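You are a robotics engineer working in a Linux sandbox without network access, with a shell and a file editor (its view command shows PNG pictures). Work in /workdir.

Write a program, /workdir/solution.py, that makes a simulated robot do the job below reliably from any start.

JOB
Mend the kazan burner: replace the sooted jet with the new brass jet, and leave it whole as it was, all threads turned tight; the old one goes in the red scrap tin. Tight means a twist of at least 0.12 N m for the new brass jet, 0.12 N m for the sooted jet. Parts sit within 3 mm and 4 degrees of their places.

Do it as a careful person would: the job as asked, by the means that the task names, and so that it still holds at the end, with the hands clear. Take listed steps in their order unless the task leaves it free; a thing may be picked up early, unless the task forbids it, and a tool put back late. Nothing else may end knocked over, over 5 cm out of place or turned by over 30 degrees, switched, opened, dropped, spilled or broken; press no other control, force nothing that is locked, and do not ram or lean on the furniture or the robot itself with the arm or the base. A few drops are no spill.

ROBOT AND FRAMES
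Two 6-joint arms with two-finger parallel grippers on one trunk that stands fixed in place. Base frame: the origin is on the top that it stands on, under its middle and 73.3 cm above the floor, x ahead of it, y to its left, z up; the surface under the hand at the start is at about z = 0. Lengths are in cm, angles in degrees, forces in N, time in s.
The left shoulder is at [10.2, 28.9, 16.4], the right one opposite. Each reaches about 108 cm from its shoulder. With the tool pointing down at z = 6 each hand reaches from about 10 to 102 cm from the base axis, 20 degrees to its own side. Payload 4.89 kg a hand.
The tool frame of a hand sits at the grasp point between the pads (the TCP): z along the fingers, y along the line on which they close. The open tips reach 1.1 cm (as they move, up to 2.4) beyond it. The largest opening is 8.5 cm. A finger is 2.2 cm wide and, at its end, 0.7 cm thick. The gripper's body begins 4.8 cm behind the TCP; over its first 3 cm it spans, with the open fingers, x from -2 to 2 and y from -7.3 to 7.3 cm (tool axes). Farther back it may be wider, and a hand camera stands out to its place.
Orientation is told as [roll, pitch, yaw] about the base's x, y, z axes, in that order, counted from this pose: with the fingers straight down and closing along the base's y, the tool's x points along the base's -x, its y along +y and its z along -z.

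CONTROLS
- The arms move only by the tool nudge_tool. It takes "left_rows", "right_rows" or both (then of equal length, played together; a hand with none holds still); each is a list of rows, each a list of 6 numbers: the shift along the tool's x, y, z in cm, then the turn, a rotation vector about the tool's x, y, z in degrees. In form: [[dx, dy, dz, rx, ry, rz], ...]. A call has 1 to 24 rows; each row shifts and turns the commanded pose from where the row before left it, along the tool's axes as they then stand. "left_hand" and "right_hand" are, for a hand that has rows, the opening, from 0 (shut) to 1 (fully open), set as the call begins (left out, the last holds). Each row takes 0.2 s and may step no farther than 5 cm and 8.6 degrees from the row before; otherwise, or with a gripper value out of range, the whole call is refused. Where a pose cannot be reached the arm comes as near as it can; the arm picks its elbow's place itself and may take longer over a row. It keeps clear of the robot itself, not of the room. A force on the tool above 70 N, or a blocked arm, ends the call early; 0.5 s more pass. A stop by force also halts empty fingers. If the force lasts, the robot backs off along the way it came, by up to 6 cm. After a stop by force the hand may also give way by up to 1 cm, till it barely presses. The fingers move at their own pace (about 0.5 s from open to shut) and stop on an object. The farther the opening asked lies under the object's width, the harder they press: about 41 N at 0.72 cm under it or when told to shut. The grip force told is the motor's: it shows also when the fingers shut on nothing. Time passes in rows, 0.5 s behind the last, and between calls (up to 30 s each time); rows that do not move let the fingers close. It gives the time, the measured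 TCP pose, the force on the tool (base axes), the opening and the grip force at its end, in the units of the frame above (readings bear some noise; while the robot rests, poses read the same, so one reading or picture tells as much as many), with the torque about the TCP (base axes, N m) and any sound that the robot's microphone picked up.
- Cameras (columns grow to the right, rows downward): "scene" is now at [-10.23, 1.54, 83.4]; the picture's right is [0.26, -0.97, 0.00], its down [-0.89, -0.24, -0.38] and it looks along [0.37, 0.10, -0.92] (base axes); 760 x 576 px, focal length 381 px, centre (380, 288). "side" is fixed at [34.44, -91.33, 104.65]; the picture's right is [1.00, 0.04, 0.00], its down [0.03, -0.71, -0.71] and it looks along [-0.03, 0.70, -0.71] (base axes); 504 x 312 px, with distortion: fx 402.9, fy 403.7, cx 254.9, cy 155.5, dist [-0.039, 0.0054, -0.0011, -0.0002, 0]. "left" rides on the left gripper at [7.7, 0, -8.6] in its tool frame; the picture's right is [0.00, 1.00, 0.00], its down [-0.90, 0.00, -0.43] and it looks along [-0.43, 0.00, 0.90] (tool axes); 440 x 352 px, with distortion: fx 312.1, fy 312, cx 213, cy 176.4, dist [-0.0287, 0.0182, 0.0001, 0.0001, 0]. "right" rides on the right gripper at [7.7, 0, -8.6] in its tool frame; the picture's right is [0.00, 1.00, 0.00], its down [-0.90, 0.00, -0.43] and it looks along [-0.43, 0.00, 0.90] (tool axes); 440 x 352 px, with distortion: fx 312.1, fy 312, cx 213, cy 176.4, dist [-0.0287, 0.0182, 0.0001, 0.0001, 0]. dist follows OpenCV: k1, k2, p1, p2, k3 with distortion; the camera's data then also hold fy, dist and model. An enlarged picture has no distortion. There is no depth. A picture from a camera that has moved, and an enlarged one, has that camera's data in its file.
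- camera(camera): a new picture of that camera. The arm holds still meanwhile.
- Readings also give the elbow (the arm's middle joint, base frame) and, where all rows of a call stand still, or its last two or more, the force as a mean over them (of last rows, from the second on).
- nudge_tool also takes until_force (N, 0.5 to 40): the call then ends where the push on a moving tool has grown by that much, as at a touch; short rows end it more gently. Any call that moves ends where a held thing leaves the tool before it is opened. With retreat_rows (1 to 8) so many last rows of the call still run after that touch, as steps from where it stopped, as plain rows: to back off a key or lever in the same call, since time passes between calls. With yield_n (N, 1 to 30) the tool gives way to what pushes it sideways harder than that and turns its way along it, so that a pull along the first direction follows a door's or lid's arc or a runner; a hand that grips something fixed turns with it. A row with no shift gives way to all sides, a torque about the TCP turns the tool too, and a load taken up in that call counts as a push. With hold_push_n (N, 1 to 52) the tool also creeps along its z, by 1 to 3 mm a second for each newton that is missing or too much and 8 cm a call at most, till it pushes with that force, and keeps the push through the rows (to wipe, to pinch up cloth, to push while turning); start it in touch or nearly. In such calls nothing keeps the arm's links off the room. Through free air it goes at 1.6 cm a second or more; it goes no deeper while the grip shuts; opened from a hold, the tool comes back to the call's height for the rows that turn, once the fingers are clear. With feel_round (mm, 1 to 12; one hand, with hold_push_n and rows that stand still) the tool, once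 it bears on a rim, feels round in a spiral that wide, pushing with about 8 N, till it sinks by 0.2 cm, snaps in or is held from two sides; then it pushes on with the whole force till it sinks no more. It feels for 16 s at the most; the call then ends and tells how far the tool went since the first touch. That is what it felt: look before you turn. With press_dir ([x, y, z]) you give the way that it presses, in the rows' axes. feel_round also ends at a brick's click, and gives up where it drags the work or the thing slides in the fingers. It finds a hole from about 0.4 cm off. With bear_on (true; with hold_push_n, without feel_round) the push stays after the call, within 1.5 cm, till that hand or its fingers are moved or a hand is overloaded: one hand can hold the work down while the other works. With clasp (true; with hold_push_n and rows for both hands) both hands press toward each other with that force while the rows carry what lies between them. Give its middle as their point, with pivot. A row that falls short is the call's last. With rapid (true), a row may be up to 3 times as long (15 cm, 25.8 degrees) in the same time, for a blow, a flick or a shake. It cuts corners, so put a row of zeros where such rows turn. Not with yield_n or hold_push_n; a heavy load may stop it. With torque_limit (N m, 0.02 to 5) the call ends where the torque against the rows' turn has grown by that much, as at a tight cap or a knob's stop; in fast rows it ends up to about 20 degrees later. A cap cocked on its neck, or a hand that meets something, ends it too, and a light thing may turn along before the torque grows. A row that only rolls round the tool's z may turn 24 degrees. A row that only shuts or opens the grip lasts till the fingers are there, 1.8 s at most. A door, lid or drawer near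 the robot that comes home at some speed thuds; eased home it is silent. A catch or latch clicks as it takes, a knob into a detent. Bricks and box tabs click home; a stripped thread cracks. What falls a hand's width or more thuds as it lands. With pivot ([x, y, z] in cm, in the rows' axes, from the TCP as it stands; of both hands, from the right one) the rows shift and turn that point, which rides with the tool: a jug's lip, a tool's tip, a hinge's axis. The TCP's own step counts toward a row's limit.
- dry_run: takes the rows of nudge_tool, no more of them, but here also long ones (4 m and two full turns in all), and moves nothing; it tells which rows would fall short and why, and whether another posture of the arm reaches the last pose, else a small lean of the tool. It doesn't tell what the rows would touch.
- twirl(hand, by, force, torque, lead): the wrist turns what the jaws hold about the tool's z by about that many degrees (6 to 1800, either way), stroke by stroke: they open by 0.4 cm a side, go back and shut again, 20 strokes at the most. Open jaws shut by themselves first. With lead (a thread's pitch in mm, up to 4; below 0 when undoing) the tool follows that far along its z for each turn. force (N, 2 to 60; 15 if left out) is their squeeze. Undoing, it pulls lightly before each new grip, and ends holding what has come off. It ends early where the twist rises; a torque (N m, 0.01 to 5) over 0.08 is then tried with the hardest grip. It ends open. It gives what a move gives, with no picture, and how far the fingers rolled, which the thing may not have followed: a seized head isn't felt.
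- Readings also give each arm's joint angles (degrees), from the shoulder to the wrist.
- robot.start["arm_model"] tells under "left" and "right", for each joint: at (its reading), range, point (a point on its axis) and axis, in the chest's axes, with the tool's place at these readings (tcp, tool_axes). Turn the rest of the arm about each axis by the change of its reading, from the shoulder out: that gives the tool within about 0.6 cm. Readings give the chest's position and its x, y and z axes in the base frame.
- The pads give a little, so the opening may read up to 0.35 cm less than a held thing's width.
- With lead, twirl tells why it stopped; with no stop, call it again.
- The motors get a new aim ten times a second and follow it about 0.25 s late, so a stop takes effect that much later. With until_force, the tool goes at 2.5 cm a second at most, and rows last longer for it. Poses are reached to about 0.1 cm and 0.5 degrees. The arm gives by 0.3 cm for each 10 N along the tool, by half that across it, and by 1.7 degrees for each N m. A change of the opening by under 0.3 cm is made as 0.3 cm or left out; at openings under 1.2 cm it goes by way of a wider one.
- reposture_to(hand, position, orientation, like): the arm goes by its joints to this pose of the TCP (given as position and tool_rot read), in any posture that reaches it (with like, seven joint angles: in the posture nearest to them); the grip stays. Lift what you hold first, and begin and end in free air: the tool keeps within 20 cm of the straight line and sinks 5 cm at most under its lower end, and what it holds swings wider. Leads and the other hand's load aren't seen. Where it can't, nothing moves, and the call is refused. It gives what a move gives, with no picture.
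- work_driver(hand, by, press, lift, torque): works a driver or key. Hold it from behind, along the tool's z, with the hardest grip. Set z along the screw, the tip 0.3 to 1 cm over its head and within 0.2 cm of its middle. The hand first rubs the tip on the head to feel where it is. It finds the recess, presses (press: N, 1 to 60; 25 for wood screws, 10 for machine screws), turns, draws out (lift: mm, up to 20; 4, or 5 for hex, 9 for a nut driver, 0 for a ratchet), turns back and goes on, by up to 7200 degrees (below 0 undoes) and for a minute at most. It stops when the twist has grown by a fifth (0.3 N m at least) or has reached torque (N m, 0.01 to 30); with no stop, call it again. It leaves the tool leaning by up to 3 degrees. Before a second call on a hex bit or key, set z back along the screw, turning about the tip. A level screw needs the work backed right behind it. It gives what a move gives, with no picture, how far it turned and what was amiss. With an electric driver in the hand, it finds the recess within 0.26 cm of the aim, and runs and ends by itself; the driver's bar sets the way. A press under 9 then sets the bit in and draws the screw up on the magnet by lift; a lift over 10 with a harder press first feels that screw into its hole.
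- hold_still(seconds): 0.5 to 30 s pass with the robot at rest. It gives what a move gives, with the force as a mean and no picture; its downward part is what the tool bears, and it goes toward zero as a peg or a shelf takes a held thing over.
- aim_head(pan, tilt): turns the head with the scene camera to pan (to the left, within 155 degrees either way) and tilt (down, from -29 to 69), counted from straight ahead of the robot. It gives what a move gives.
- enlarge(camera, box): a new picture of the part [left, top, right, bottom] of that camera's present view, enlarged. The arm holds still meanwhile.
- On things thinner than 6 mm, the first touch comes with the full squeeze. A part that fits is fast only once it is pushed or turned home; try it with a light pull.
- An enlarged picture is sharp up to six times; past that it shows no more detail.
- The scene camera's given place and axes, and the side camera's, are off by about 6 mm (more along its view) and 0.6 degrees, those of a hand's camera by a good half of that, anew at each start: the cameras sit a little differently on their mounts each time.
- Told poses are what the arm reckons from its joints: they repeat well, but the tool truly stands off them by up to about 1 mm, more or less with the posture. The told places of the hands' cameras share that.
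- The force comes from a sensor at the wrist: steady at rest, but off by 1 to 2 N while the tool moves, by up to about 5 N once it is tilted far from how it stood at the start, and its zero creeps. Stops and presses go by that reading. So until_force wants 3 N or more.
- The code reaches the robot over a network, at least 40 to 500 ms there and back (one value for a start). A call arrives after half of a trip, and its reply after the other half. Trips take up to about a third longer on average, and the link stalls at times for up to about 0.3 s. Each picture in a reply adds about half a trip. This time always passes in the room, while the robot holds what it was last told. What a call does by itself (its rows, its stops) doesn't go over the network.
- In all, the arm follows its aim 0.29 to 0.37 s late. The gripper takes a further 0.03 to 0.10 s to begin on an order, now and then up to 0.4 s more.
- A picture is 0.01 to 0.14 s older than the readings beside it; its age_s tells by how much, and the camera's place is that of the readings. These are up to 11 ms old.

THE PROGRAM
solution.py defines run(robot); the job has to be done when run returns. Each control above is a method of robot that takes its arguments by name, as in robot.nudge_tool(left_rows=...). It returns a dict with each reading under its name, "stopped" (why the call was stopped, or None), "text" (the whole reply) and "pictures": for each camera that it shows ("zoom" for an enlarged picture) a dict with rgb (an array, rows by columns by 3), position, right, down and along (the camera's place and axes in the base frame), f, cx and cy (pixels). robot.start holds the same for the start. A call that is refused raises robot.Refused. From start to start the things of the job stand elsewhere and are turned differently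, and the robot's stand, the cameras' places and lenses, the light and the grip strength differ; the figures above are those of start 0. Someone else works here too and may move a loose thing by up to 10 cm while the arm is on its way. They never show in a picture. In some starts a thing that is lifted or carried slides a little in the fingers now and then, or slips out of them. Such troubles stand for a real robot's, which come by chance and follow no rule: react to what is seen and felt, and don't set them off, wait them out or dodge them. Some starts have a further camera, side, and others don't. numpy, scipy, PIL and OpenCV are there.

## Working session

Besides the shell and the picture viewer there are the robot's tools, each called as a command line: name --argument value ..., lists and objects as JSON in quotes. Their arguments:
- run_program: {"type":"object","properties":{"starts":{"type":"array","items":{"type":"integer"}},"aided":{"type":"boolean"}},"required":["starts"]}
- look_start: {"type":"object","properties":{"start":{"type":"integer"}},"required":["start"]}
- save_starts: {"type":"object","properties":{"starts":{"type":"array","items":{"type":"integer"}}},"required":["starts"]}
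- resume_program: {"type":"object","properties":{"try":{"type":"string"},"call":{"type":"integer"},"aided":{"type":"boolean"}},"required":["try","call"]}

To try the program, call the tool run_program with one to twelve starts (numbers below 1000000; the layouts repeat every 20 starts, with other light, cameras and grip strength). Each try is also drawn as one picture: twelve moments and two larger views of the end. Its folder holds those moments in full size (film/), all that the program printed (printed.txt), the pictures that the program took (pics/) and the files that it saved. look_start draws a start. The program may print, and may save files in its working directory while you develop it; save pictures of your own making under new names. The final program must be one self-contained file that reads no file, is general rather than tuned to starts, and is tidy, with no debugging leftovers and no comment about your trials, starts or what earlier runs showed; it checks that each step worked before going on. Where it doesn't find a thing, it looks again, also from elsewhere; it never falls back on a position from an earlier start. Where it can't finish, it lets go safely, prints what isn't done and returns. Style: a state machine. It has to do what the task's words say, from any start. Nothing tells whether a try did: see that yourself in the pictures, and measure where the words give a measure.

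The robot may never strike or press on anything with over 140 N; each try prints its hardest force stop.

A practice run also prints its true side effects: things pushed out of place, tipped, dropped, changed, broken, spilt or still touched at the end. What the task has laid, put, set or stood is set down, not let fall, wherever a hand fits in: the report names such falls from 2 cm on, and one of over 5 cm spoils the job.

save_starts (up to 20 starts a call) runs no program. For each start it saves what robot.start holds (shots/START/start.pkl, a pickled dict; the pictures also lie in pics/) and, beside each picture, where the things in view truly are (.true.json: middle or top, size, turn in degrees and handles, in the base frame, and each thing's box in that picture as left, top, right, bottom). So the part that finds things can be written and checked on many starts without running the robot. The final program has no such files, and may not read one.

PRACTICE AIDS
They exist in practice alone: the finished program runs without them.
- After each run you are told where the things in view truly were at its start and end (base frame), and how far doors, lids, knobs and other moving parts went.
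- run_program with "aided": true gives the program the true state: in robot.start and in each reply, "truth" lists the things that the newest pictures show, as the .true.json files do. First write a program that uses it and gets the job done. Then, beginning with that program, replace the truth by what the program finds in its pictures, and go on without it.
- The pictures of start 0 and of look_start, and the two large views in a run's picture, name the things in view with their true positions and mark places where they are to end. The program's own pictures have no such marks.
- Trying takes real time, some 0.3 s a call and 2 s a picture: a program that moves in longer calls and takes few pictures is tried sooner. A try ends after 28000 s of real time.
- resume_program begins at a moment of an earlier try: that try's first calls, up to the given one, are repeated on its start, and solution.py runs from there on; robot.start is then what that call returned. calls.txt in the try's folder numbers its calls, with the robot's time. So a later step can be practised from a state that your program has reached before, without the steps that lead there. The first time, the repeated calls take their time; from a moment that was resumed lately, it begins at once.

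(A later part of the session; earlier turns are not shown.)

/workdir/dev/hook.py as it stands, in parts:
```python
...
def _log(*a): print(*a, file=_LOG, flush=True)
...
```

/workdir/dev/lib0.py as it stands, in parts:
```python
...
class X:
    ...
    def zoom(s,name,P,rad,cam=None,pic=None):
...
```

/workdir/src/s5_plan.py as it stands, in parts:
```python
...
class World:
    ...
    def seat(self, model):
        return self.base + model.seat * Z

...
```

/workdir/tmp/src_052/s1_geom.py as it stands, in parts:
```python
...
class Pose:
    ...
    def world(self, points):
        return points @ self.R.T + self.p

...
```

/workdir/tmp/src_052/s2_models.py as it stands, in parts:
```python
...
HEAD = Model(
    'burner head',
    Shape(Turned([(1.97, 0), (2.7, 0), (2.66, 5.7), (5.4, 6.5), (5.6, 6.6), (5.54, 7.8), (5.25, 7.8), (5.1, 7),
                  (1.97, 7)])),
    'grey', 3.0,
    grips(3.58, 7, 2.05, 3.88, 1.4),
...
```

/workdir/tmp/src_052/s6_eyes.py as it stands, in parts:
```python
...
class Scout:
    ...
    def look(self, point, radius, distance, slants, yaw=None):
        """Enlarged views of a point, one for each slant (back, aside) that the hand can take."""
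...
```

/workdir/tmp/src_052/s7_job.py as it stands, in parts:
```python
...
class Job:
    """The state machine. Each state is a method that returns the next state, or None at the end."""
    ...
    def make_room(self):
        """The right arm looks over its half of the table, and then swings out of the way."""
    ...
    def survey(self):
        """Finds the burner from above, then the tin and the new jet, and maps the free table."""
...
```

View /workdir/tmp/a.png

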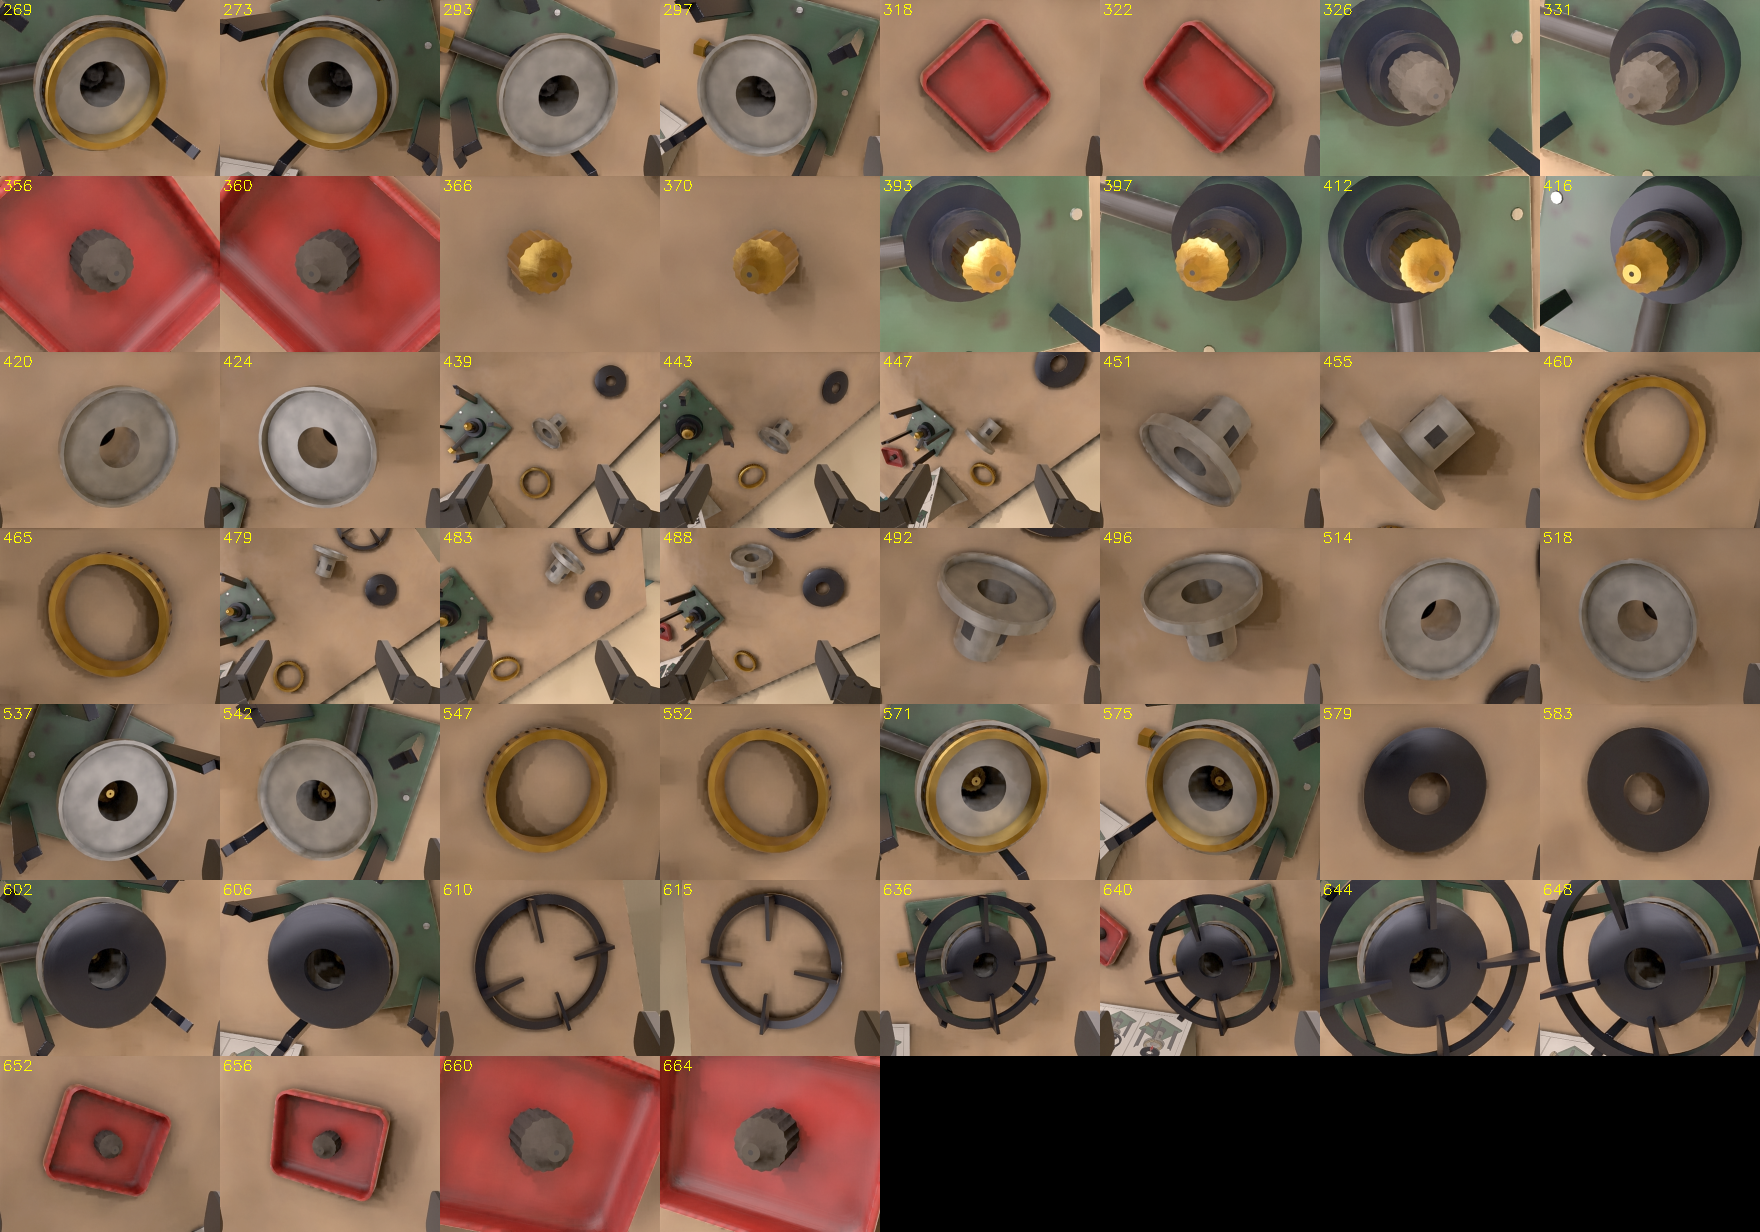

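```bash
cd /workdir; cat > dev/sheet.py <<'E'
import glob,cv2,numpy as np,sys
rows=[]
for run in sys.argv[1:]:
    fs=sorted(glob.glob('/workdir/runs/%s/pics/*zoom.png'%run),key=lambda f:int(f.split('/')[-1].split('_')[0]))
    ims=[]
    for f in fs[11:]:
        im=cv2.imread(f); im=(255*(im/255.)**.7).astype('u1'); im=cv2.resize(im,(110,88),interpolation=cv2.INTER_AREA)
        cv2.putText(im,f.split('/')[-1].split('_')[0],(2,12),0,.4,(0,255,255),1); ims.append(im)
    while len(ims)%16: ims.append(ims[0]*0)
    rows+=[np.hstack(ims[k:k+16]) for k in range(0,len(ims),16)]
    bar=np.full((14,1760,3),255,'u1'); rows.append(bar)
cv2.imwrite('/workdir/tmp/a.png',np.vstack(rows))
E
python3 dev/sheet.py 052_start105 052_start106 052_start109; for r in runs/052_start10?; do echo $r $(ls $r/pics/*zoom.png | wc -l) $(tail -1 $r/calls.txt); done; cat src/s4_arm.py
```

```text
runs/052_start100 82 608 1299.0 s nudge_tool
runs/052_start101 57 414 992.3 s nudge_tool
runs/052_start102 64 447 1078.3 s nudge_tool
runs/052_start103 64 494 1269.4 s nudge_tool
runs/052_start104 61 490 1047.3 s nudge_tool
runs/052_start105 65 506 980.7 s nudge_tool
runs/052_start106 59 463 981.5 s nudge_tool
runs/052_start107 59 466 976.6 s nudge_tool
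runs/052_start108 59 474 1136.0 s nudge_tool
runs/052_start109 66 499 1053.2 s nudge_tool

# ----------------------------------------------------------------------------------------- arm

TOUCHED, TWISTED, SANK, LOST, BLOCKED, SHORT = 'touched', 'twisted', 'sank', 'lost', 'blocked', 'short'
STILL = [0.0] * 6
Posture = namedtuple('Posture', 'pan twist links')


class Arm:
    """One arm: its readings, its reach, and its motions through absolute poses."""
    UPPER_ARM, FOREARM, WRIST, HAND = 42.5, 39.2, 10.0, 24.2
    LINK_RADIUS, NEAREST, TWIST_LIMIT = 5.5, 26.0, 168.0
    ROWS, ROW_TURN = 24, 8.0

    def __init__(self, robot, side):
        self.robot, self.side, self.reading = robot, side, robot.start
        model = robot.start['arm_model'][side]
        chest = Pose(robot.start['chest position'], np.array(robot.start['chest axes']).T)
        joints = chest.world(np.array(model['point']))
        self.root = joints[0]
        self.offset = (joints[6] - joints[0]) @ chest.R @ model['axis'][1]

    def read(self, name):
        return np.array(self.reading[f'{self.side}_{name}'], float)

    @property
    def tool(self):
        return Pose(self.read('position'),
                    Rotation.from_euler('xyz', self.read('tool_rot'), degrees=True).as_matrix() @ DOWN)

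    @property
    def opening(self):
        return float(self.read('grip_width'))

    def posture(self, tool):
        """Shoulder pan, wrist twist and points along the outer links, or None out of reach."""
        wrist = tool.p - self.HAND * tool.axis
        away = length((wrist - self.root)[:2])
        pan = bearing(wrist - self.root) - np.degrees(np.arcsin(np.clip(self.offset / away, -1, 1)))
        ahead, aside = heading(pan), heading(pan + 90)
        link = unit(np.cross(tool.axis, aside))
        knuckle = wrist - self.WRIST * link
        forward, upward = (knuckle - self.root) @ ahead, (knuckle - self.root) @ Z
        span = np.hypot(forward, upward)
        if (away < self.NEAREST - 8 * (tool.p[2] > 25) or length((tool.p - self.root)[:2]) < 13
                or abs(tool.axis @ aside) > 0.95 or not 16 < span < self.UPPER_ARM + self.FOREARM - 1):
            return None
        rise = np.arctan2(upward, forward) + np.arccos(
            (self.UPPER_ARM ** 2 + span ** 2 - self.FOREARM ** 2) / (2 * self.UPPER_ARM * span))
        elbow = self.root + self.UPPER_ARM * (np.cos(rise) * ahead + np.sin(rise) * Z)
        twist = np.degrees(np.arctan2(np.cross(link, tool.R[:, 0]) @ tool.axis, -link @ tool.R[:, 0]))
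        joint = knuckle - self.offset * aside
        return Posture(pan, twist, np.vstack([wrist, knuckle, (knuckle + joint) / 2, joint, along(joint, elbow, 8)]))

    def attitude(self, tool):
        """The tool's lean and its spin, counted so that the wrist never winds past its stop."""
        lean = lean_vector(-tool.axis)
        spin = bearing((turn(-lean) @ tool.R @ DOWN)[:, 0])
        posture = self.posture(tool)
        middle = posture.pan + posture.twist if posture else bearing(tool.p - self.root)
        return np.append(lean[:2], middle + wrapped(spin - middle))

    def blend(self, start, end, step, swing):
        """Poses on an arc round the shoulder from start to end, about a step and a swing apart at most."""
        first, last = (np.array([bearing(pose.p - self.root), length((pose.p - self.root)[:2]), pose.p[2],
                                 *self.attitude(pose)]) for pose in (start, end))
        change = last - first
        way = length(change[:3] * [np.radians(max(first[1], last[1])), 1, 1])
        count = max(1, int(np.ceil(max(way / step, length(change[3:]) / swing))))
        return [Pose(self.root * [1, 1, 0] + away * heading(angle) + height * Z,
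                     turn([x, y, 0]) @ turn(spin * Z) @ DOWN)
                for angle, away, height, x, y, spin in np.linspace(first, last, count + 1)]

    def steps(self, poses, step):
        """The way from the present pose through these poses, row by row. None among them is a pause."""
        steps = [self.tool]
        for pose in poses:
            here = steps[-1]
            move = here.inverse() @ (pose or here)
            vector = turn_vector(move.R)
            count = max(1, int(np.ceil(max(length(move.p) / step, length(vector) / self.ROW_TURN) - 1e-6)))
            steps += [here @ Pose(part * move.p, turn(part * vector)) for part in np.arange(1, count + 1) / count]
        return steps

    @staticmethod
    def rows(steps):
        moves = [a.inverse() @ b for a, b in zip(steps, steps[1:])]
        return [[round(float(value), 5) for value in (*move.p, *turn_vector(move.R))] for move in moves]

    def play(self, rows, opening=None, **options):
        """Plays rows and tells why they stopped, or None."""
        if opening is not None:
            options[f'{self.side}_hand'] = min(1.0, opening / 8.5)
        self.reading = self.robot.nudge_tool(**{f'{self.side}_rows': rows}, **options)
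        reason = self.reading['stopped']
        kinds = (('left the tool', LOST), ('torque', TWISTED), ('it sank', SANK), ('as much as was asked', TOUCHED))
        return next((kind for words, kind in kinds if words in reason), BLOCKED) if reason else None

    def is_at(self, pose):
        miss = self.tool.inverse() @ pose
        return length(miss.p) < 1.2 and length(turn_vector(miss.R)) < 5

    def follow(self, poses, step, opening=None, **options):
        """Moves through the poses and tells why it did not get to the last, or None."""
        steps = self.steps(poses, step)
        for first in range(0, len(steps) - 1, self.ROWS):
            part = steps[first:first + self.ROWS + 1]
            stop = self.play(self.rows(part), opening, **options)
            if stop is None and not self.is_at(part[-1]):
                stop = self.play([STILL])
            if stop or not self.is_at(part[-1]):
                return stop or SHORT
        return None

    def settle(self, pose):
        """Takes out what is left of the error after a longer move."""
        return self.follow([pose, None], 1.0)

    def rise(self, by, to=0, opening=None):
        """Goes straight up by a distance, and to a height at least."""
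        self.follow([self.tool + max(by, to - self.tool.p[2]) * Z], 2.0, opening)

    def set_fingers(self, opening):
        self.play([STILL] * 2, opening)
        return self.opening

    def feel_round(self):
        """Feels for the place where the held thing sinks in, and tells whether it found one."""
        return self.play([STILL] * 2, hold_push_n=6, feel_round=7) == SANK

    def reaches(self, poses):
        """Asks the robot whether it can pass through these poses."""
        stops = [self.tool, *filter(None, poses)]
        path = stops[:1] + [pose for a, b in zip(stops, stops[1:]) for pose in self.blend(a, b, 40, 70)[1:]]
        kept = np.unique(np.linspace(1, len(path) - 1, self.ROWS).round().astype(int))
        rows = self.rows([path[k] for k in (0, *kept)])
        return 'fall short' not in self.robot.dry_run(**{f'{self.side}_rows': rows})['text']

    def twirl(self, **options):
        self.reading = self.robot.twirl(hand=self.side, **options)
        return self.reading['stopped'] or ''


class HandCamera:
    """The camera on an arm's gripper."""

    def __init__(self, arm):
        picture = arm.robot.start['pictures'][arm.side]
        self.arm, self.eye = arm, Eye()
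        self.focus, self.centre = picture['f'], np.array([picture['cx'], picture['cy']])
        self.size = np.array(picture['rgb'].shape[1::-1])
        self.mount = arm.tool.inverse() @ camera_pose(picture)

    def aimed(self, point, distance, yaw, back, aside):
        """The tool pose that looks at a point from above, slanted back and aside by these angles."""
        axes = turn(yaw * Z) @ turn(-back * Y) @ turn(aside * X) @ np.column_stack([Y, X, -Z])
        return Pose(point - distance * axes[:, 2], axes) @ self.mount.inverse()

    def shoot(self, point=None, radius=None):
        """A view of all that the camera sees, or enlarged round a point."""
        low, high = np.zeros(2), self.size
        if point is not None:
            local = (self.arm.tool @ self.mount).local(point)
            middle = self.centre + self.focus * local[:2] / local[2]
            half = max(self.focus * radius / local[2], 30) * self.size / self.size[1]
            low, high = np.clip(middle - half, 0, self.size - 60), np.clip(middle + half, 60, self.size)
        reply = self.arm.robot.enlarge(camera=self.arm.side, box=[int(v) for v in (*low, *high)])
        hand = Body(hand_shape(round(self.arm.opening, 1)), self.arm.tool)
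        return View(reply['pictures']['zoom'], self.eye, hand)
```

View /workdir/tmp/a.png

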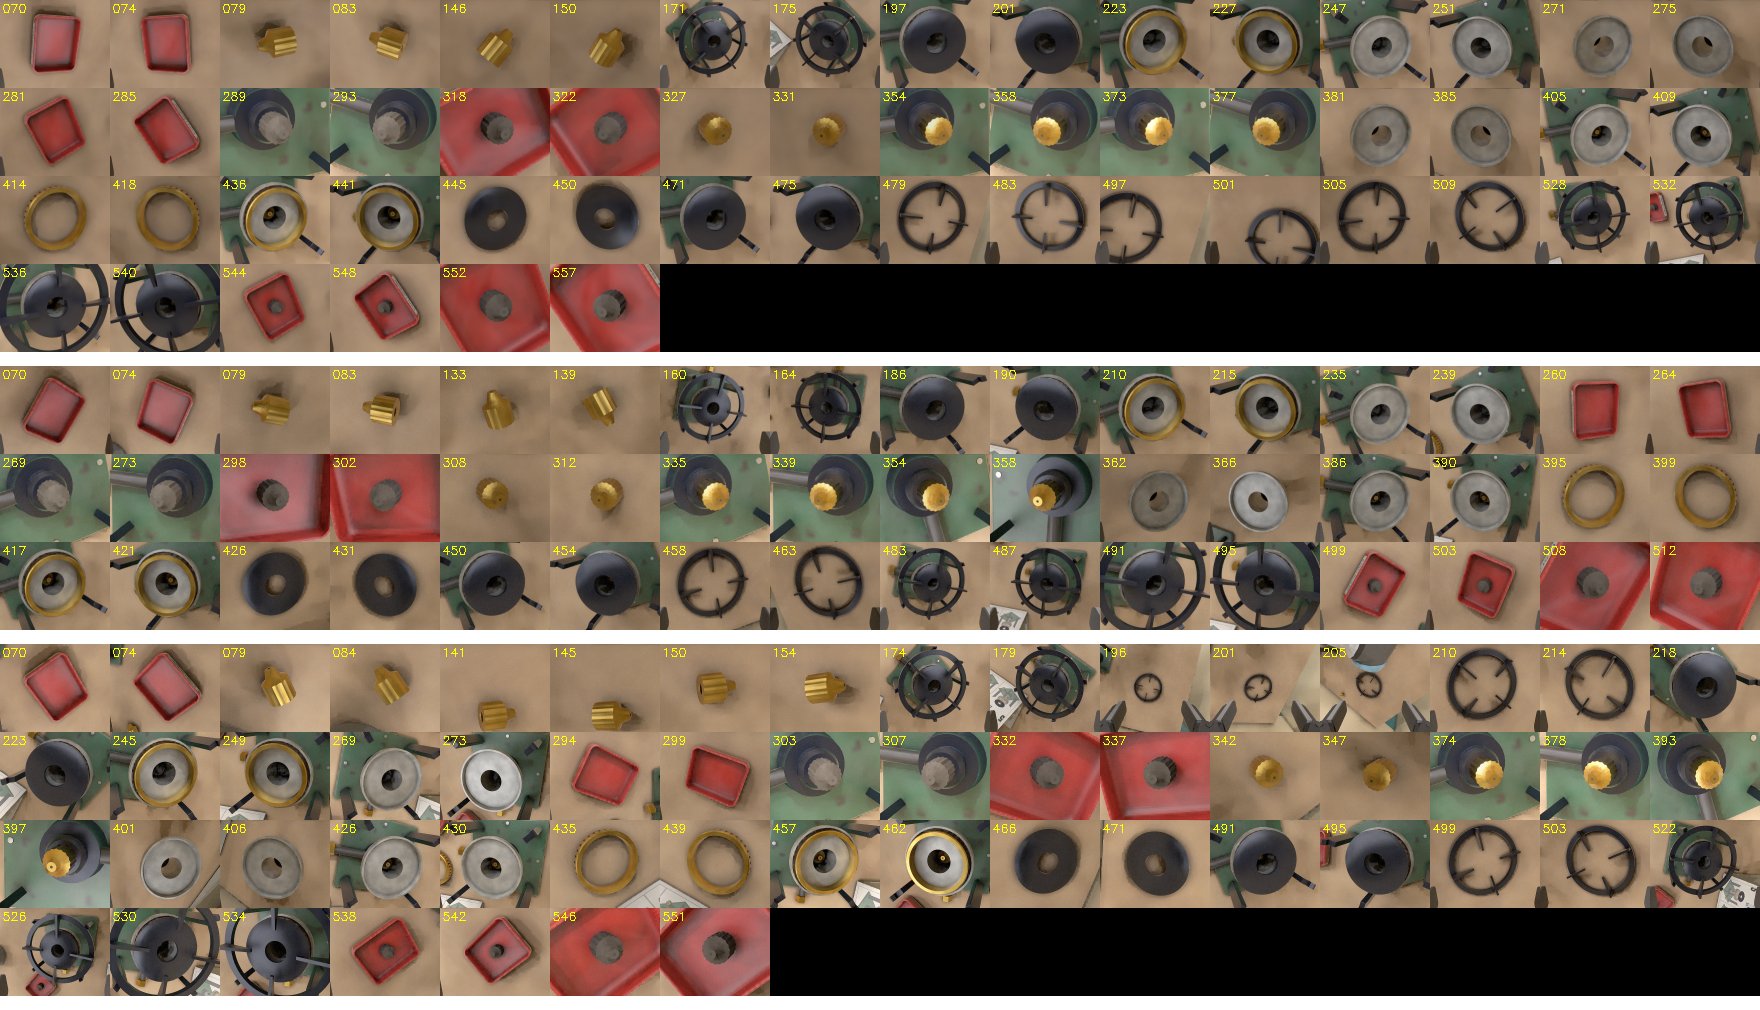

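```bash
cd /workdir; cat src/s1_geom.py; sed -n 1,45p src/s3_vision.py; sed -n 305,350p src/s5_plan.py; cat build.sh; ls dev; cat dev/drop.py
```

```text
"""Mends the kazan burner: strips it, swaps the sooted jet for the brass one and builds it up again.

The left arm does the work and its hand camera does the looking. Every thing is found by fitting
its model to pictures, before it is taken and again after it is put down, and the next step is
always chosen from what was last seen. Lengths are in cm, angles in degrees, forces in N.
"""
import functools
import heapq
import itertools
from collections import Counter, defaultdict, namedtuple

import cv2
import numpy as np
from scipy import ndimage
from scipy.spatial.transform import Rotation

# ------------------------------------------------------------------------------------ geometry

X, Y, Z = np.eye(3)
DOWN = np.diag([-1.0, 1.0, -1.0])


def length(v):
    return np.linalg.norm(v, axis=-1)


def unit(v):
    return v / np.maximum(length(v), 1e-9)[..., None]


def turn(vector):
    """Rotation matrix of a rotation vector in degrees."""
    return Rotation.from_rotvec(vector, degrees=True).as_matrix()


def turn_vector(matrix):
    return Rotation.from_matrix(matrix).as_rotvec(degrees=True)


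def lean_vector(axis):
    """The least rotation that takes the upward direction to this axis."""
    side = np.cross(Z, axis)
    angle = np.degrees(np.arctan2(length(side), axis[2]))
    return angle * (unit(side) if length(side) > 1e-6 else Y)


def bearing(v):
    return np.degrees(np.arctan2(v[1], v[0]))


def heading(angle):
    return np.array([np.cos(np.radians(angle)), np.sin(np.radians(angle)), 0.0])


def wrapped(angle, period=360.0):
    return (angle + period / 2) % period - period / 2


def step_up(value, edge, softness):
    """A soft step from 0 to 1 at the edge."""
    return 0.5 + 0.5 * np.tanh((value - edge) / softness)


def cheapest(options):
    """Options that begin with their cost, by rising cost and without those that cannot be had."""
    return sorted((option for option in options if np.isfinite(option[0])), key=lambda option: option[0])


class Pose:
    def __init__(self, p=(0, 0, 0), R=np.eye(3)):
        self.p, self.R = np.array(p, float), np.array(R, float)

    def __matmul__(self, other):
        return Pose(self.world(other.p), self.R @ other.R)

    def __add__(self, shift):
        return Pose(self.p + shift, self.R)

    def inverse(self):
        return Pose(-self.p @ self.R, self.R.T)

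    def world(self, points):
        return points @ self.R.T + self.p

    def local(self, points):
        return (points - self.p) @ self.R

    def turned(self, vector, about):
        return Pose(about + turn(vector) @ (self.p - about), turn(vector) @ self.R)

    @property
    def axis(self):
        return self.R[:, 2]

    @property
    def tilt(self):
        return np.degrees(np.arccos(np.clip(self.R[2, 2], -1, 1)))

    @property
    def yaw(self):
        return bearing((turn(-lean_vector(self.axis)) @ self.R)[:, 0])


def along(start, end, spacing):
    """Evenly spread points between two points, the ends left out."""
    count = max(1, int(np.ceil(length(end - start) / spacing)))
    return start + np.outer((np.arange(count) + 0.5) / count, end - start)


def lattice(low, high, step):
    return np.moveaxis(np.mgrid[tuple(slice(a, b, float(step)) for a, b in zip(low, high))], 0, -1)


def box(r0, r1, z0, z1):
    return [(r0, z0), (r1, z0), (r1, z1), (r0, z1)]


class Outline:
    """A counter-clockwise polygon in (r, z), with its signed distance kept as a raster."""
    STEP, MARGIN = 0.05, 3.0

    def __init__(self, corners):
        self.corners = np.array(corners, float)
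        self.sides = list(zip(self.corners, np.roll(self.corners, -1, 0)))
        self.normals = np.array([unit(np.array([b[1] - a[1], a[0] - b[0]])) for a, b in self.sides])
        self.low = self.corners.min(0) - self.MARGIN
        columns, rows = ((self.corners.max(0) + self.MARGIN - self.low) / self.STEP).astype(int)
        inside = np.zeros((rows, columns), np.uint8)
        cv2.fillPoly(inside, [np.int32((self.corners - self.low) / self.STEP * 16)], 1, shift=4)
        to_in, to_out = (cv2.distanceTransform(m, cv2.DIST_L2, 5) for m in (1 - inside, inside))
        self.raster = (to_in - to_out + inside) * self.STEP

    def distance(self, r, z):
        u, v = (r - self.low[0]) / self.STEP, (z - self.low[1]) / self.STEP
        i, j = np.clip(u, 0, self.raster.shape[1] - 1), np.clip(v, 0, self.raster.shape[0] - 1)
        near = self.raster[(j + 0.5).astype(int), (i + 0.5).astype(int)]
        return near + np.hypot(u - i, v - j) * self.STEP

    def rim(self, spacing):
        return np.vstack([self.corners] + [along(a, b, spacing) for a, b in self.sides])


class Turned:
    """An outline swept round the z axis. Corners at r = -1 close it across the axis."""
    FACETS = 48

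    def __init__(self, corners, spacing=0.5):
        self.outline, self.spacing = Outline(corners), spacing

    def distance(self, p):
        return self.outline.distance(np.hypot(p[..., 0], p[..., 1]), p[..., 2])

    def skin(self):
        return np.array([r * heading(a) + z * Z for r, z in self.outline.rim(self.spacing) if r > 0
                         for a in np.linspace(0, 360, int(6.3 * r / self.spacing) + 2)[1:]])

    def edges(self):
        """Rows of point, tangent, the normals of the two faces that meet there, and sharpness."""
        outline, half = self.outline, 180 / self.FACETS
        for angle in np.arange(self.FACETS) * 2 * half:
            def spun(v, offset=0.0):
                return v[0] * heading(angle + offset) + v[1] * Z
            for k, (a, b) in enumerate(outline.sides):
                before, normal = outline.normals[k - 1], outline.normals[k]
                if a[0] > 0:
                    yield (spun(a), heading(angle + 90), spun(before), spun(normal),
                           before @ normal < 0.8)
                if normal[0] > 0.3:
                    for point in along(a, b, 0.25):
                        yield spun(point), unit(spun(b - a)), spun(normal, -half), spun(normal, half), False


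class Slabs:
    """An outline given a thickness, standing upright at each of some bearings."""

    def __init__(self, corners, thickness, bearings=(0,), spacing=0.5):
        self.outline, self.half, self.spacing = Outline(corners), thickness / 2, spacing
        self.frames = [turn(angle * Z) for angle in bearings]

    def distance(self, p):
        nearest = np.inf
        for frame in self.frames:
            q = p @ frame
            a, b = self.outline.distance(q[..., 0], q[..., 2]), np.abs(q[..., 1]) - self.half
            nearest = np.minimum(nearest, np.where((a > 0) & (b > 0), np.hypot(a, b), np.maximum(a, b)))
        return nearest

    def skin(self):
        low, high = self.outline.corners.min(0), self.outline.corners.max(0)
        face = np.mgrid[low[0]:high[0]:self.spacing, low[1]:high[1]:self.spacing].reshape(2, -1).T
        face = face[self.outline.distance(*face.T) < -self.spacing / 3]
        across = np.linspace(-self.half, self.half, int(2 * self.half / self.spacing) + 2)
        points = [(r, y, z) for r, z in self.outline.rim(self.spacing) for y in across]
        points += [(r, y, z) for r, z in face for y in (-self.half, self.half)]
        return np.vstack([np.array(points) @ frame.T for frame in self.frames])

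    def edges(self):
        for frame in self.frames:
            plane, across = frame[:, [0, 2]], frame[:, 1]
            normals = self.outline.normals @ plane.T
            for k, (a, b) in enumerate(np.array(self.outline.sides) @ plane.T):
                for face, point in itertools.product((across, -across), along(a, b, 0.6)):
                    yield point + self.half * face, unit(b - a), face, normals[k], True
                for point in along(a - self.half * across, a + self.half * across, 0.6):
                    yield point, across, normals[k - 1], normals[k], True


class Shape:
    """A solid made of pieces: its distance field, points on its skin, and its edges."""

    def __init__(self, *pieces):
        self.pieces = pieces
        skins = [piece.skin() for piece in pieces]
        self.skin = np.vstack(skins)
        self.grain = np.repeat([piece.spacing for piece in pieces], [len(s) for s in skins])
        self.middle = (self.skin.min(0) + self.skin.max(0)) / 2 * Z
        self.radius = length(self.skin - self.middle).max()

    def distance(self, p):
        return np.min([piece.distance(p) for piece in self.pieces], axis=0)

    def edges(self):
        rows = [row for piece in self.pieces for row in piece.edges()]
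        return [np.array(column) for column in zip(*rows)]

    def core(self):
        """Points spread through the inside."""
        points = np.random.default_rng(0).uniform(self.skin.min(0), self.skin.max(0), (6000, 3))
        return points[self.distance(points) < -0.12][:120]


class Body(namedtuple('Body', 'shape pose colour', defaults=[None])):
    """A shape at a pose."""

    @property
    def middle(self):
        return self.pose.world(self.shape.middle)

    @property
    def skin(self):
        return self.pose.world(self.shape.skin)

    def distance(self, points, within=4):
        """Exact within so much of the body, and a lower bound farther from it."""
        distance = length(points - self.middle) - self.shape.radius
        near = distance < within
        if near.any():
            distance[near] = self.shape.distance(self.pose.local(points[near]))
        return distance


def nearest(bodies, points, within=4):
    """Distance of each point from the nearest of the bodies."""
    return np.min([np.full(points.shape[:-1], np.inf)] + [b.distance(points, within) for b in bodies], axis=0)


# -------------------------------------------------------------------------------------- vision

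def log_colour(rgb):
    """Redness, blueness and brightness, in which light and colour cast only add a constant."""
    r, g, b = cv2.split(np.log(cv2.GaussianBlur(np.float32(rgb), (0, 0), 1.1) + 6))
    return np.dstack([r - g, b - g, (r + g + b) / 3])


def commonest_colour(colours, start=None):
    """The peak of the colours' spread, or the peak nearest to a given colour."""
    colours = colours[::3, ::3].reshape(-1, 3)
    if start is None:
        counts, red, blue = np.histogram2d(*colours[:, :2].T, 60, [(-0.6, 0.6)] * 2)
        i, j = np.unravel_index(ndimage.gaussian_filter(counts, 1).argmax(), counts.shape)
        start = np.array([red[i], blue[j], 0])
    near = length(colours[:, :2] - start[:2]) < 0.05
    return np.median(colours[near], 0) if near.mean() > 0.08 else start


def camera_pose(picture):
    axes = np.column_stack([picture[key] for key in ('right', 'down', 'along')])
    return Pose(picture['position'], Rotation.from_matrix(axes).as_matrix())


class Eye:
    """What is learnt about the hand camera: the error of its mount, the shift between what it sees
    and what the fingers feel, and the table's colour."""
    DOUBT = np.array([0.4] * 3 + [np.radians(0.4)] * 3)

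    def __init__(self):
        self.error, self.shift, self.table = np.zeros(6), np.zeros(3), None

    def corrected(self, told):
        return told @ Pose(self.error[:3], turn(np.degrees(self.error[3:]))) + self.shift


class View:
    """An undistorted picture, with the camera's place and the hand that may be in it."""
    FAR = 1000.0

    def __init__(self, picture, eye, hand):
        self.told, self.eye, self.hand = camera_pose(picture), eye, hand
        self.focus, self.centre = picture['f'], np.array([picture['cx'], picture['cy']])
        self.size = np.array(picture['rgb'].shape[1::-1])

    def way(self, model, goal, grip=None):
        """The best way to take a thing to a goal, with any grip or with the one that holds it, or None."""
        pose = self.arm.tool @ grip.tool.inverse() if grip else self.world.poses[model]
        ways = {TABLE: self.to_table, IN_TIN: self.to_tin, SEAT: self.to_seat}[goal]
        kinds = [model.straight_grips] if goal == SEAT else [model.grips, model.spare_grips]
        choices = [[(0, grip)]] if grip else (self.picks(model, pose, among) for among in kinds)
        return next((way for picks in choices if picks for way in ways(model, pose, picks) if self.workable(way)), None)

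    def lowest(self, tool, points, floor, margin, without):
        """The least height, not under the floor, to which the tool can come down with this margin."""
        height = max(floor, 45.0)
        while height > floor:
            pose = tool + (height - tool.p[2]) * Z
            spare = self.world.room(pose.world(points), *without).min() - margin
            if spare < 0.1:
                break
            height = max(floor, height - min(spare, 4.0))
        return height

    def detour(self, end, opening, load, bulge):
        """A route that bulges sideways by so much and climbs over what is in its way, as (cost, poses)."""
        start, step, margin = self.arm.tool, *((1.7, 1.3) if load else (3.5, 3.0))
        poses = self.arm.blend(start, end, step, self.arm.ROW_TURN * 0.95)
        side = bulge * unit(np.cross(Z, end.p - start.p))
        poses = [pose + side * np.sin(angle) for pose, angle in zip(poses, np.linspace(0, np.pi, len(poses)))]
        points, without = hand_shape(opening).skin, ()
        floors = np.array([pose.p[2] for pose in poses])
        if load:
            model, grip = load
            held = grip.tool.local(model.shape.skin)
            points, without = np.vstack([points, held, held + grip.depth * Z]), (model,)
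            floors[1:-1] = floors.min()
        safe = np.array([self.lowest(pose, points, floor, margin, without) for pose, floor in zip(poses, floors)])
        heights = np.minimum(np.maximum.accumulate(safe), np.maximum.accumulate(safe[::-1])[::-1])
        heights = ndimage.maximum_filter1d(heights, 3)
        path = [pose + (height - pose.p[2]) * Z for pose, height in zip(poses, heights)]
        postures = [self.arm.posture(pose) for pose in path[1:-1]]
        tight = sum(posture is None or self.world.room(posture.links, *without).min() < self.arm.LINK_RADIUS
                    for posture in postures)
        pause = [None] * int(heights[0] > start.p[2] + 0.5)
        return (50 * tight + (heights.mean() + heights.max() + 0.25 * abs(bulge) if load else 0),
                path[:1] + pause + path[1:] + [None, end + (safe[-1] - end.p[2]) * Z])

    def route(self, end, opening, load=None):
        """Poses that the arm can follow to a place above the end, or None; with a load, as low as may be.
#!/bin/bash
# build.sh [dev files...]: the program, with development files appended if any are named
cd /workdir; cat src/s*.py > solution.py; for f in "$@"; do cat dev/$f.py >> solution.py; done; python3 -m py_compile solution.py
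drop.py
e1.py
e10.py
e11.py
e12.py
e13.py
e14.py
e15.py
e2.py
e3.py
e4.py
e5.py
e6.py
e7.py
e8.py
e9.py
hook.py
lib0.py
mkresume.py
mont.py
off.py
pr.sh
prof.py
reach.py
rect.py
sheet.py
stat.py
sub.py
sum.sh
t1.py
t10.py
t11.py
t2.py
t3.py
t4.py
t5.py
t6.py
t7.py
t8.py
t9.py
why.py
x_drag.py
x_feel.py
x_map.py
x_near.py
x_ring.py
x_survey.py

# ---- development only: opens the fingers part way through some carries, to exercise the recoveries
_RNG = [None]; _DROPS = [0]; _ARMED = [None]
def _carry(old, job):
    if _RNG[0] is None: _RNG[0] = np.random.default_rng(int(abs(job.world.base.p.sum()) * 1e5) % 100000 + SALT)
    far = length(job.way.place.p - job.arm.tool.p) > 8
    _ARMED[0] = _RNG[0].uniform(0.05, 0.95) if far and _DROPS[0] < MOST_DROPS and _RNG[0].random() < CHANCE.get(job.thing.name, 0.25) else None
    try: return old(job)
    finally: _ARMED[0] = None
_wrap(Job, 'carry', _carry)
def _follow2(old, arm, poses, step, *a, **k):
    if _ARMED[0] is None: return old(arm, poses, step, *a, **k)
    steps = arm.steps(poses, step); n = max(2, int(len(steps) * _ARMED[0])); _ARMED[0] = None
    r = old(arm, steps[1:n], step * 1.01)
    if r: return r
    _DROPS[0] += 1; _log('        DROP', _J[0].thing.name, _st(arm.tool))
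    arm.play([STILL] * 2, _J[0].grip.opening); arm.play([STILL] * 3)
    return LOST
_wrap(Arm, 'follow', _follow2)
SALT, MOST_DROPS, CHANCE = 2, 4, {}
```

```bash
cd /workdir; python3 - <<'E'
import cv2,numpy as np
ims=[cv2.imread('runs/052_start100/pics/%s_zoom.png'%n) for n in (451,455,492,496)]
ims=[cv2.resize((255*(im/255.)**.7).astype('u1'),(800,640),interpolation=cv2.INTER_CUBIC) for im in ims]
cv2.imwrite('tmp/a.png',np.vstack([np.hstack(ims[:2]),np.hstack(ims[2:])]))
E
```

```text
(no output)
```

View /workdir/tmp/a.png

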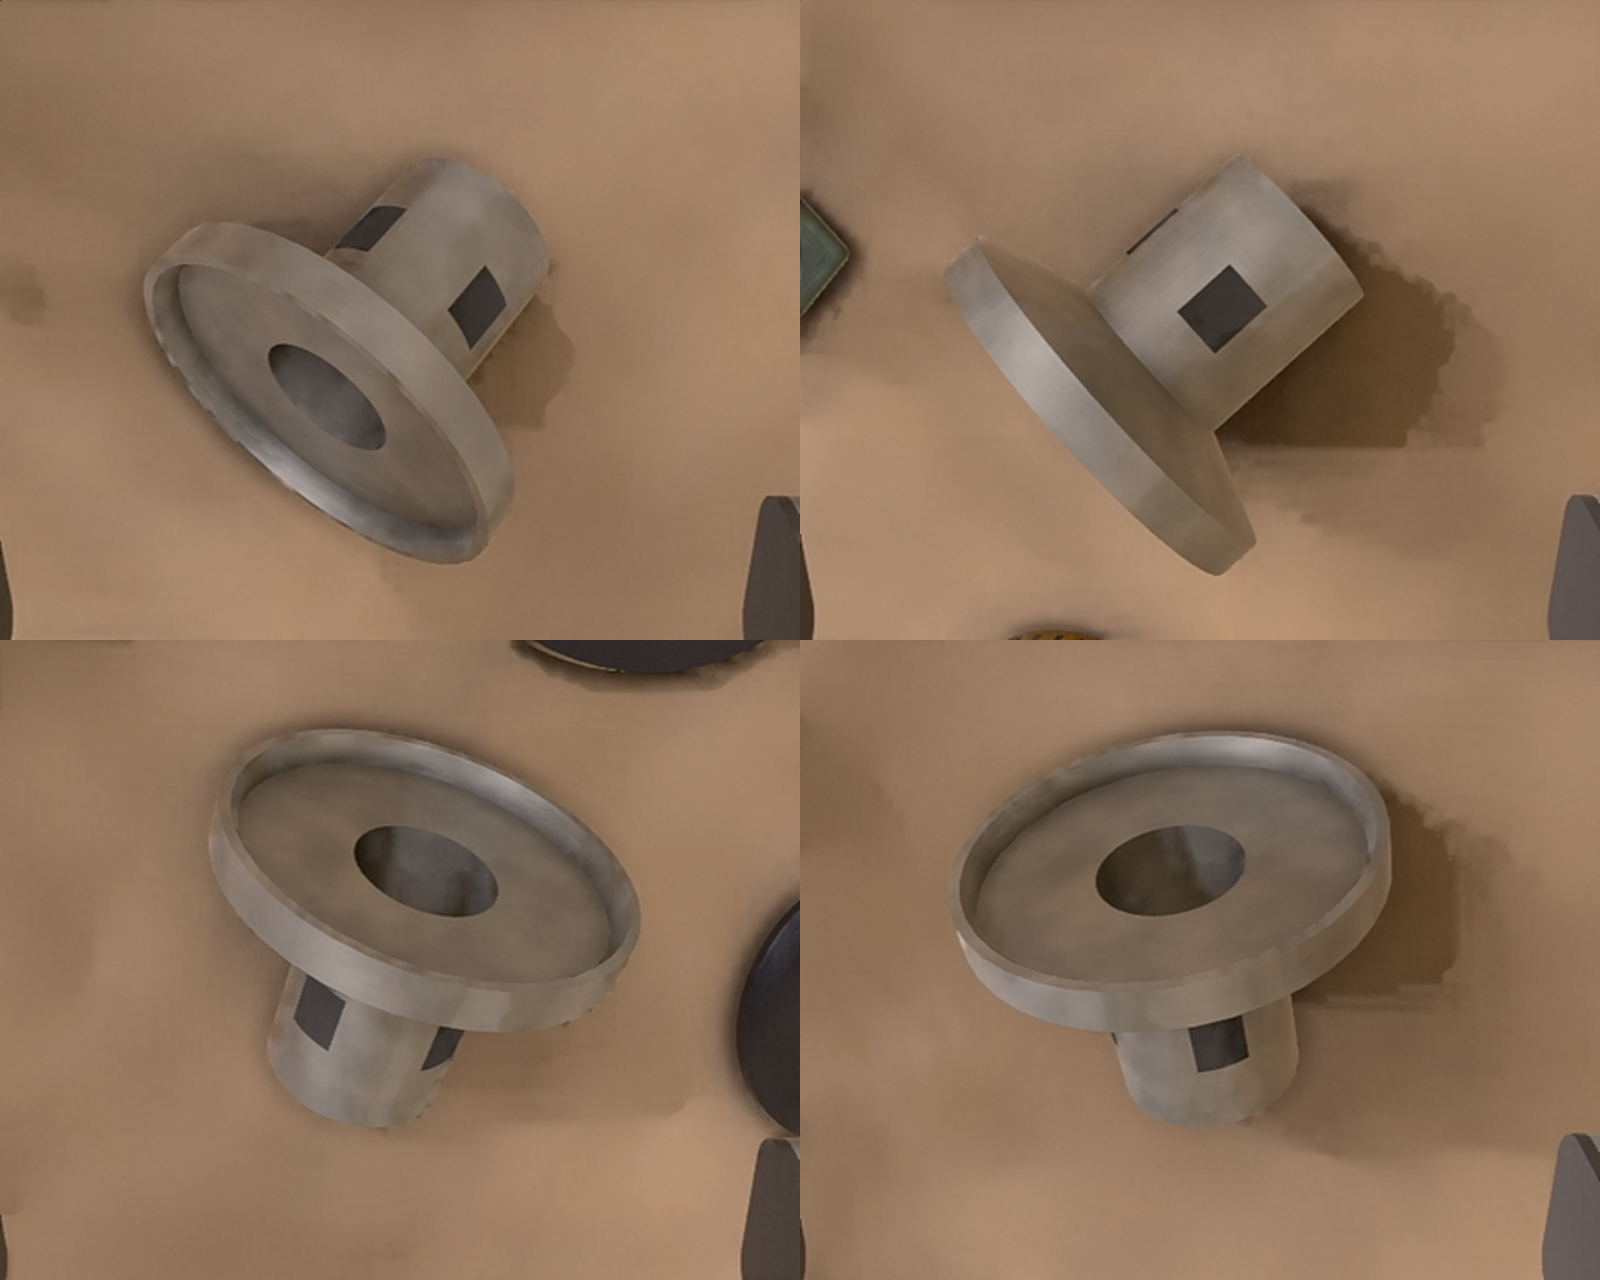

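```bash
cd /workdir; cat > dev/x_ports.py <<'E'

def run(robot):
    job = _J[0] = Job(robot)
    job.make_room(); job.survey()
    point = job.world.seat(HEAD).world(3.2 * Z)
    for slant in ((55, 0), (62, 0), (68, 0)):
        n = _N[0]
        views = job.scout.look(point, 4.5, 30, [slant, slant])
        _log('ports', slant, n, _N[0], _st(job.arm.tool), job.arm.reading['time_s'])
E
./build.sh hook x_ports
```

```text
(no output)
```

run_program --starts '[0,3,5,6]' --aided true

```text
start 0: the program ran to its end; ended at 115 s after 76 calls; force stops 0; side effects: none; picture: runs/053_start0/film.png
truly, at the start (base frame, cm): burner head middle [37.0, 15.0, 6.9], turned -90.0 degrees; brass flame ring middle [37.0, 15.0, 10.9], turned -90.0 degrees; flame cap middle [37.0, 15.0, 11.8], turned -90.0 degrees; kazan support ring middle [37.0, 15.0, 13.5], turned -90.0 degrees; new brass jet middle [20.9, -0.3, 1.2], turned 26.0 degrees; gorelka scrap top [28.2, -11.5, 0.4], turned 38.0 degrees; leaflet middle [52.6, -19.4, 13.3], turned -106.0 degrees; red scrap tin middle [28.2, -11.5, 1.3], turned 38.0 degrees
truly, at the end (base frame, cm): burner head middle [37.0, 15.0, 6.9], turned -90.0 degrees; brass flame ring middle [37.0, 15.0, 10.9], turned -90.0 degrees; flame cap middle [37.0, 15.0, 11.8], turned -90.0 degrees; kazan support ring middle [37.0, 15.0, 13.5], turned -90.0 degrees; new brass jet middle [20.9, -0.3, 1.2], turned 26.0 degrees; gorelka scrap top [28.2, -11.5, 0.4], turned 38.0 degrees; red scrap tin middle [28.2, -11.5, 1.3], turned 38.0 degrees; leaflet middle [52.6, -19.4, 13.3], turned -106.0 degrees

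start 3: the program ran to its end; ended at 112 s after 77 calls; force stops 0; side effects: none; picture: runs/053_start3/film.png
truly, at the start (base frame, cm): burner head middle [37.0, 5.0, 6.9], turned -90.0 degrees; brass flame ring middle [37.0, 5.0, 10.9], turned -90.0 degrees; flame cap middle [37.0, 5.0, 11.8], turned -90.0 degrees; kazan support ring middle [37.0, 5.0, 13.5], turned -90.0 degrees; new brass jet middle [24.5, -27.3, 1.2], turned -119.0 degrees; gorelka scrap top [20.4, -3.8, 0.4], turned 74.0 degrees; leaflet middle [62.7, -10.7, 13.3], turned -99.0 degrees
truly, at the end (base frame, cm): burner head middle [37.0, 5.0, 6.9], turned -90.0 degrees; brass flame ring middle [37.0, 5.0, 10.9], turned -90.0 degrees; flame cap middle [37.0, 5.0, 11.8], turned -90.0 degrees; kazan support ring middle [37.0, 5.0, 13.5], turned -90.0 degrees; new brass jet middle [24.5, -27.3, 1.2], turned -119.0 degrees; gorelka scrap top [20.4, -3.8, 0.4], turned 74.0 degrees; red scrap tin middle [20.4, -3.8, 1.3], turned 74.0 degrees; leaflet middle [62.7, -10.7, 13.3], turned -99.0 degrees

start 5: the program ran to its end; ended at 127 s after 77 calls; force stops 0; side effects: none; picture: runs/053_start5/film.png
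truly, at the start (base frame, cm): burner head middle [37.0, 15.0, 6.9], turned -90.0 degrees; brass flame ring middle [37.0, 15.0, 10.9], turned -90.0 degrees; flame cap middle [37.0, 15.0, 11.8], turned -90.0 degrees; kazan support ring middle [37.0, 15.0, 13.5], turned -90.0 degrees; new brass jet middle [13.4, 4.7, 1.2], turned 82.0 degrees; gorelka scrap top [30.4, -10.1, 0.4], turned 175.0 degrees; leaflet middle [64.3, -15.6, 13.3], turned -85.0 degrees; red scrap tin middle [30.4, -10.1, 1.3], turned 175.0 degrees
truly, at the end (base frame, cm): burner head middle [37.0, 15.0, 6.9], turned -90.0 degrees; brass flame ring middle [37.0, 15.0, 10.9], turned -90.0 degrees; flame cap middle [37.0, 15.0, 11.8], turned -90.0 degrees; kazan support ring middle [37.0, 15.0, 13.5], turned -90.0 degrees; new brass jet middle [13.4, 4.7, 1.2], turned 82.0 degrees; gorelka scrap top [30.4, -10.1, 0.4], turned 175.0 degrees; red scrap tin middle [30.4, -10.1, 1.3], turned 175.0 degrees

start 6: the program ran to its end; ended at 114 s after 76 calls; force stops 0; side effects: none; picture: runs/053_start6/film.png
truly, at the start (base frame, cm): burner head middle [32.0, 10.0, 6.9], turned -90.0 degrees; brass flame ring middle [32.0, 10.0, 10.9], turned -90.0 degrees; flame cap middle [32.0, 10.0, 11.8], turned -90.0 degrees; kazan support ring middle [32.0, 10.0, 13.5], turned -90.0 degrees; new brass jet middle [30.3, -8.5, 1.2], turned 135.0 degrees; gorelka scrap top [16.0, -14.0, 0.4], turned -15.0 degrees; leaflet middle [59.1, -21.8, 13.3], turned -88.0 degrees
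truly, at the end (base frame, cm): burner head middle [32.0, 10.0, 6.9], turned -90.0 degrees; brass flame ring middle [32.0, 10.0, 10.9], turned -90.0 degrees; flame cap middle [32.0, 10.0, 11.8], turned -90.0 degrees; kazan support ring middle [32.0, 10.0, 13.5], turned -90.0 degrees; new brass jet middle [30.3, -8.5, 1.2], turned 135.0 degrees; gorelka scrap top [16.0, -14.0, 0.4], turned -15.0 degrees; red scrap tin middle [16.0, -14.0, 1.3], turned -15.0 degrees; leaflet middle [59.1, -21.8, 13.3], turned -88.0 degrees
```

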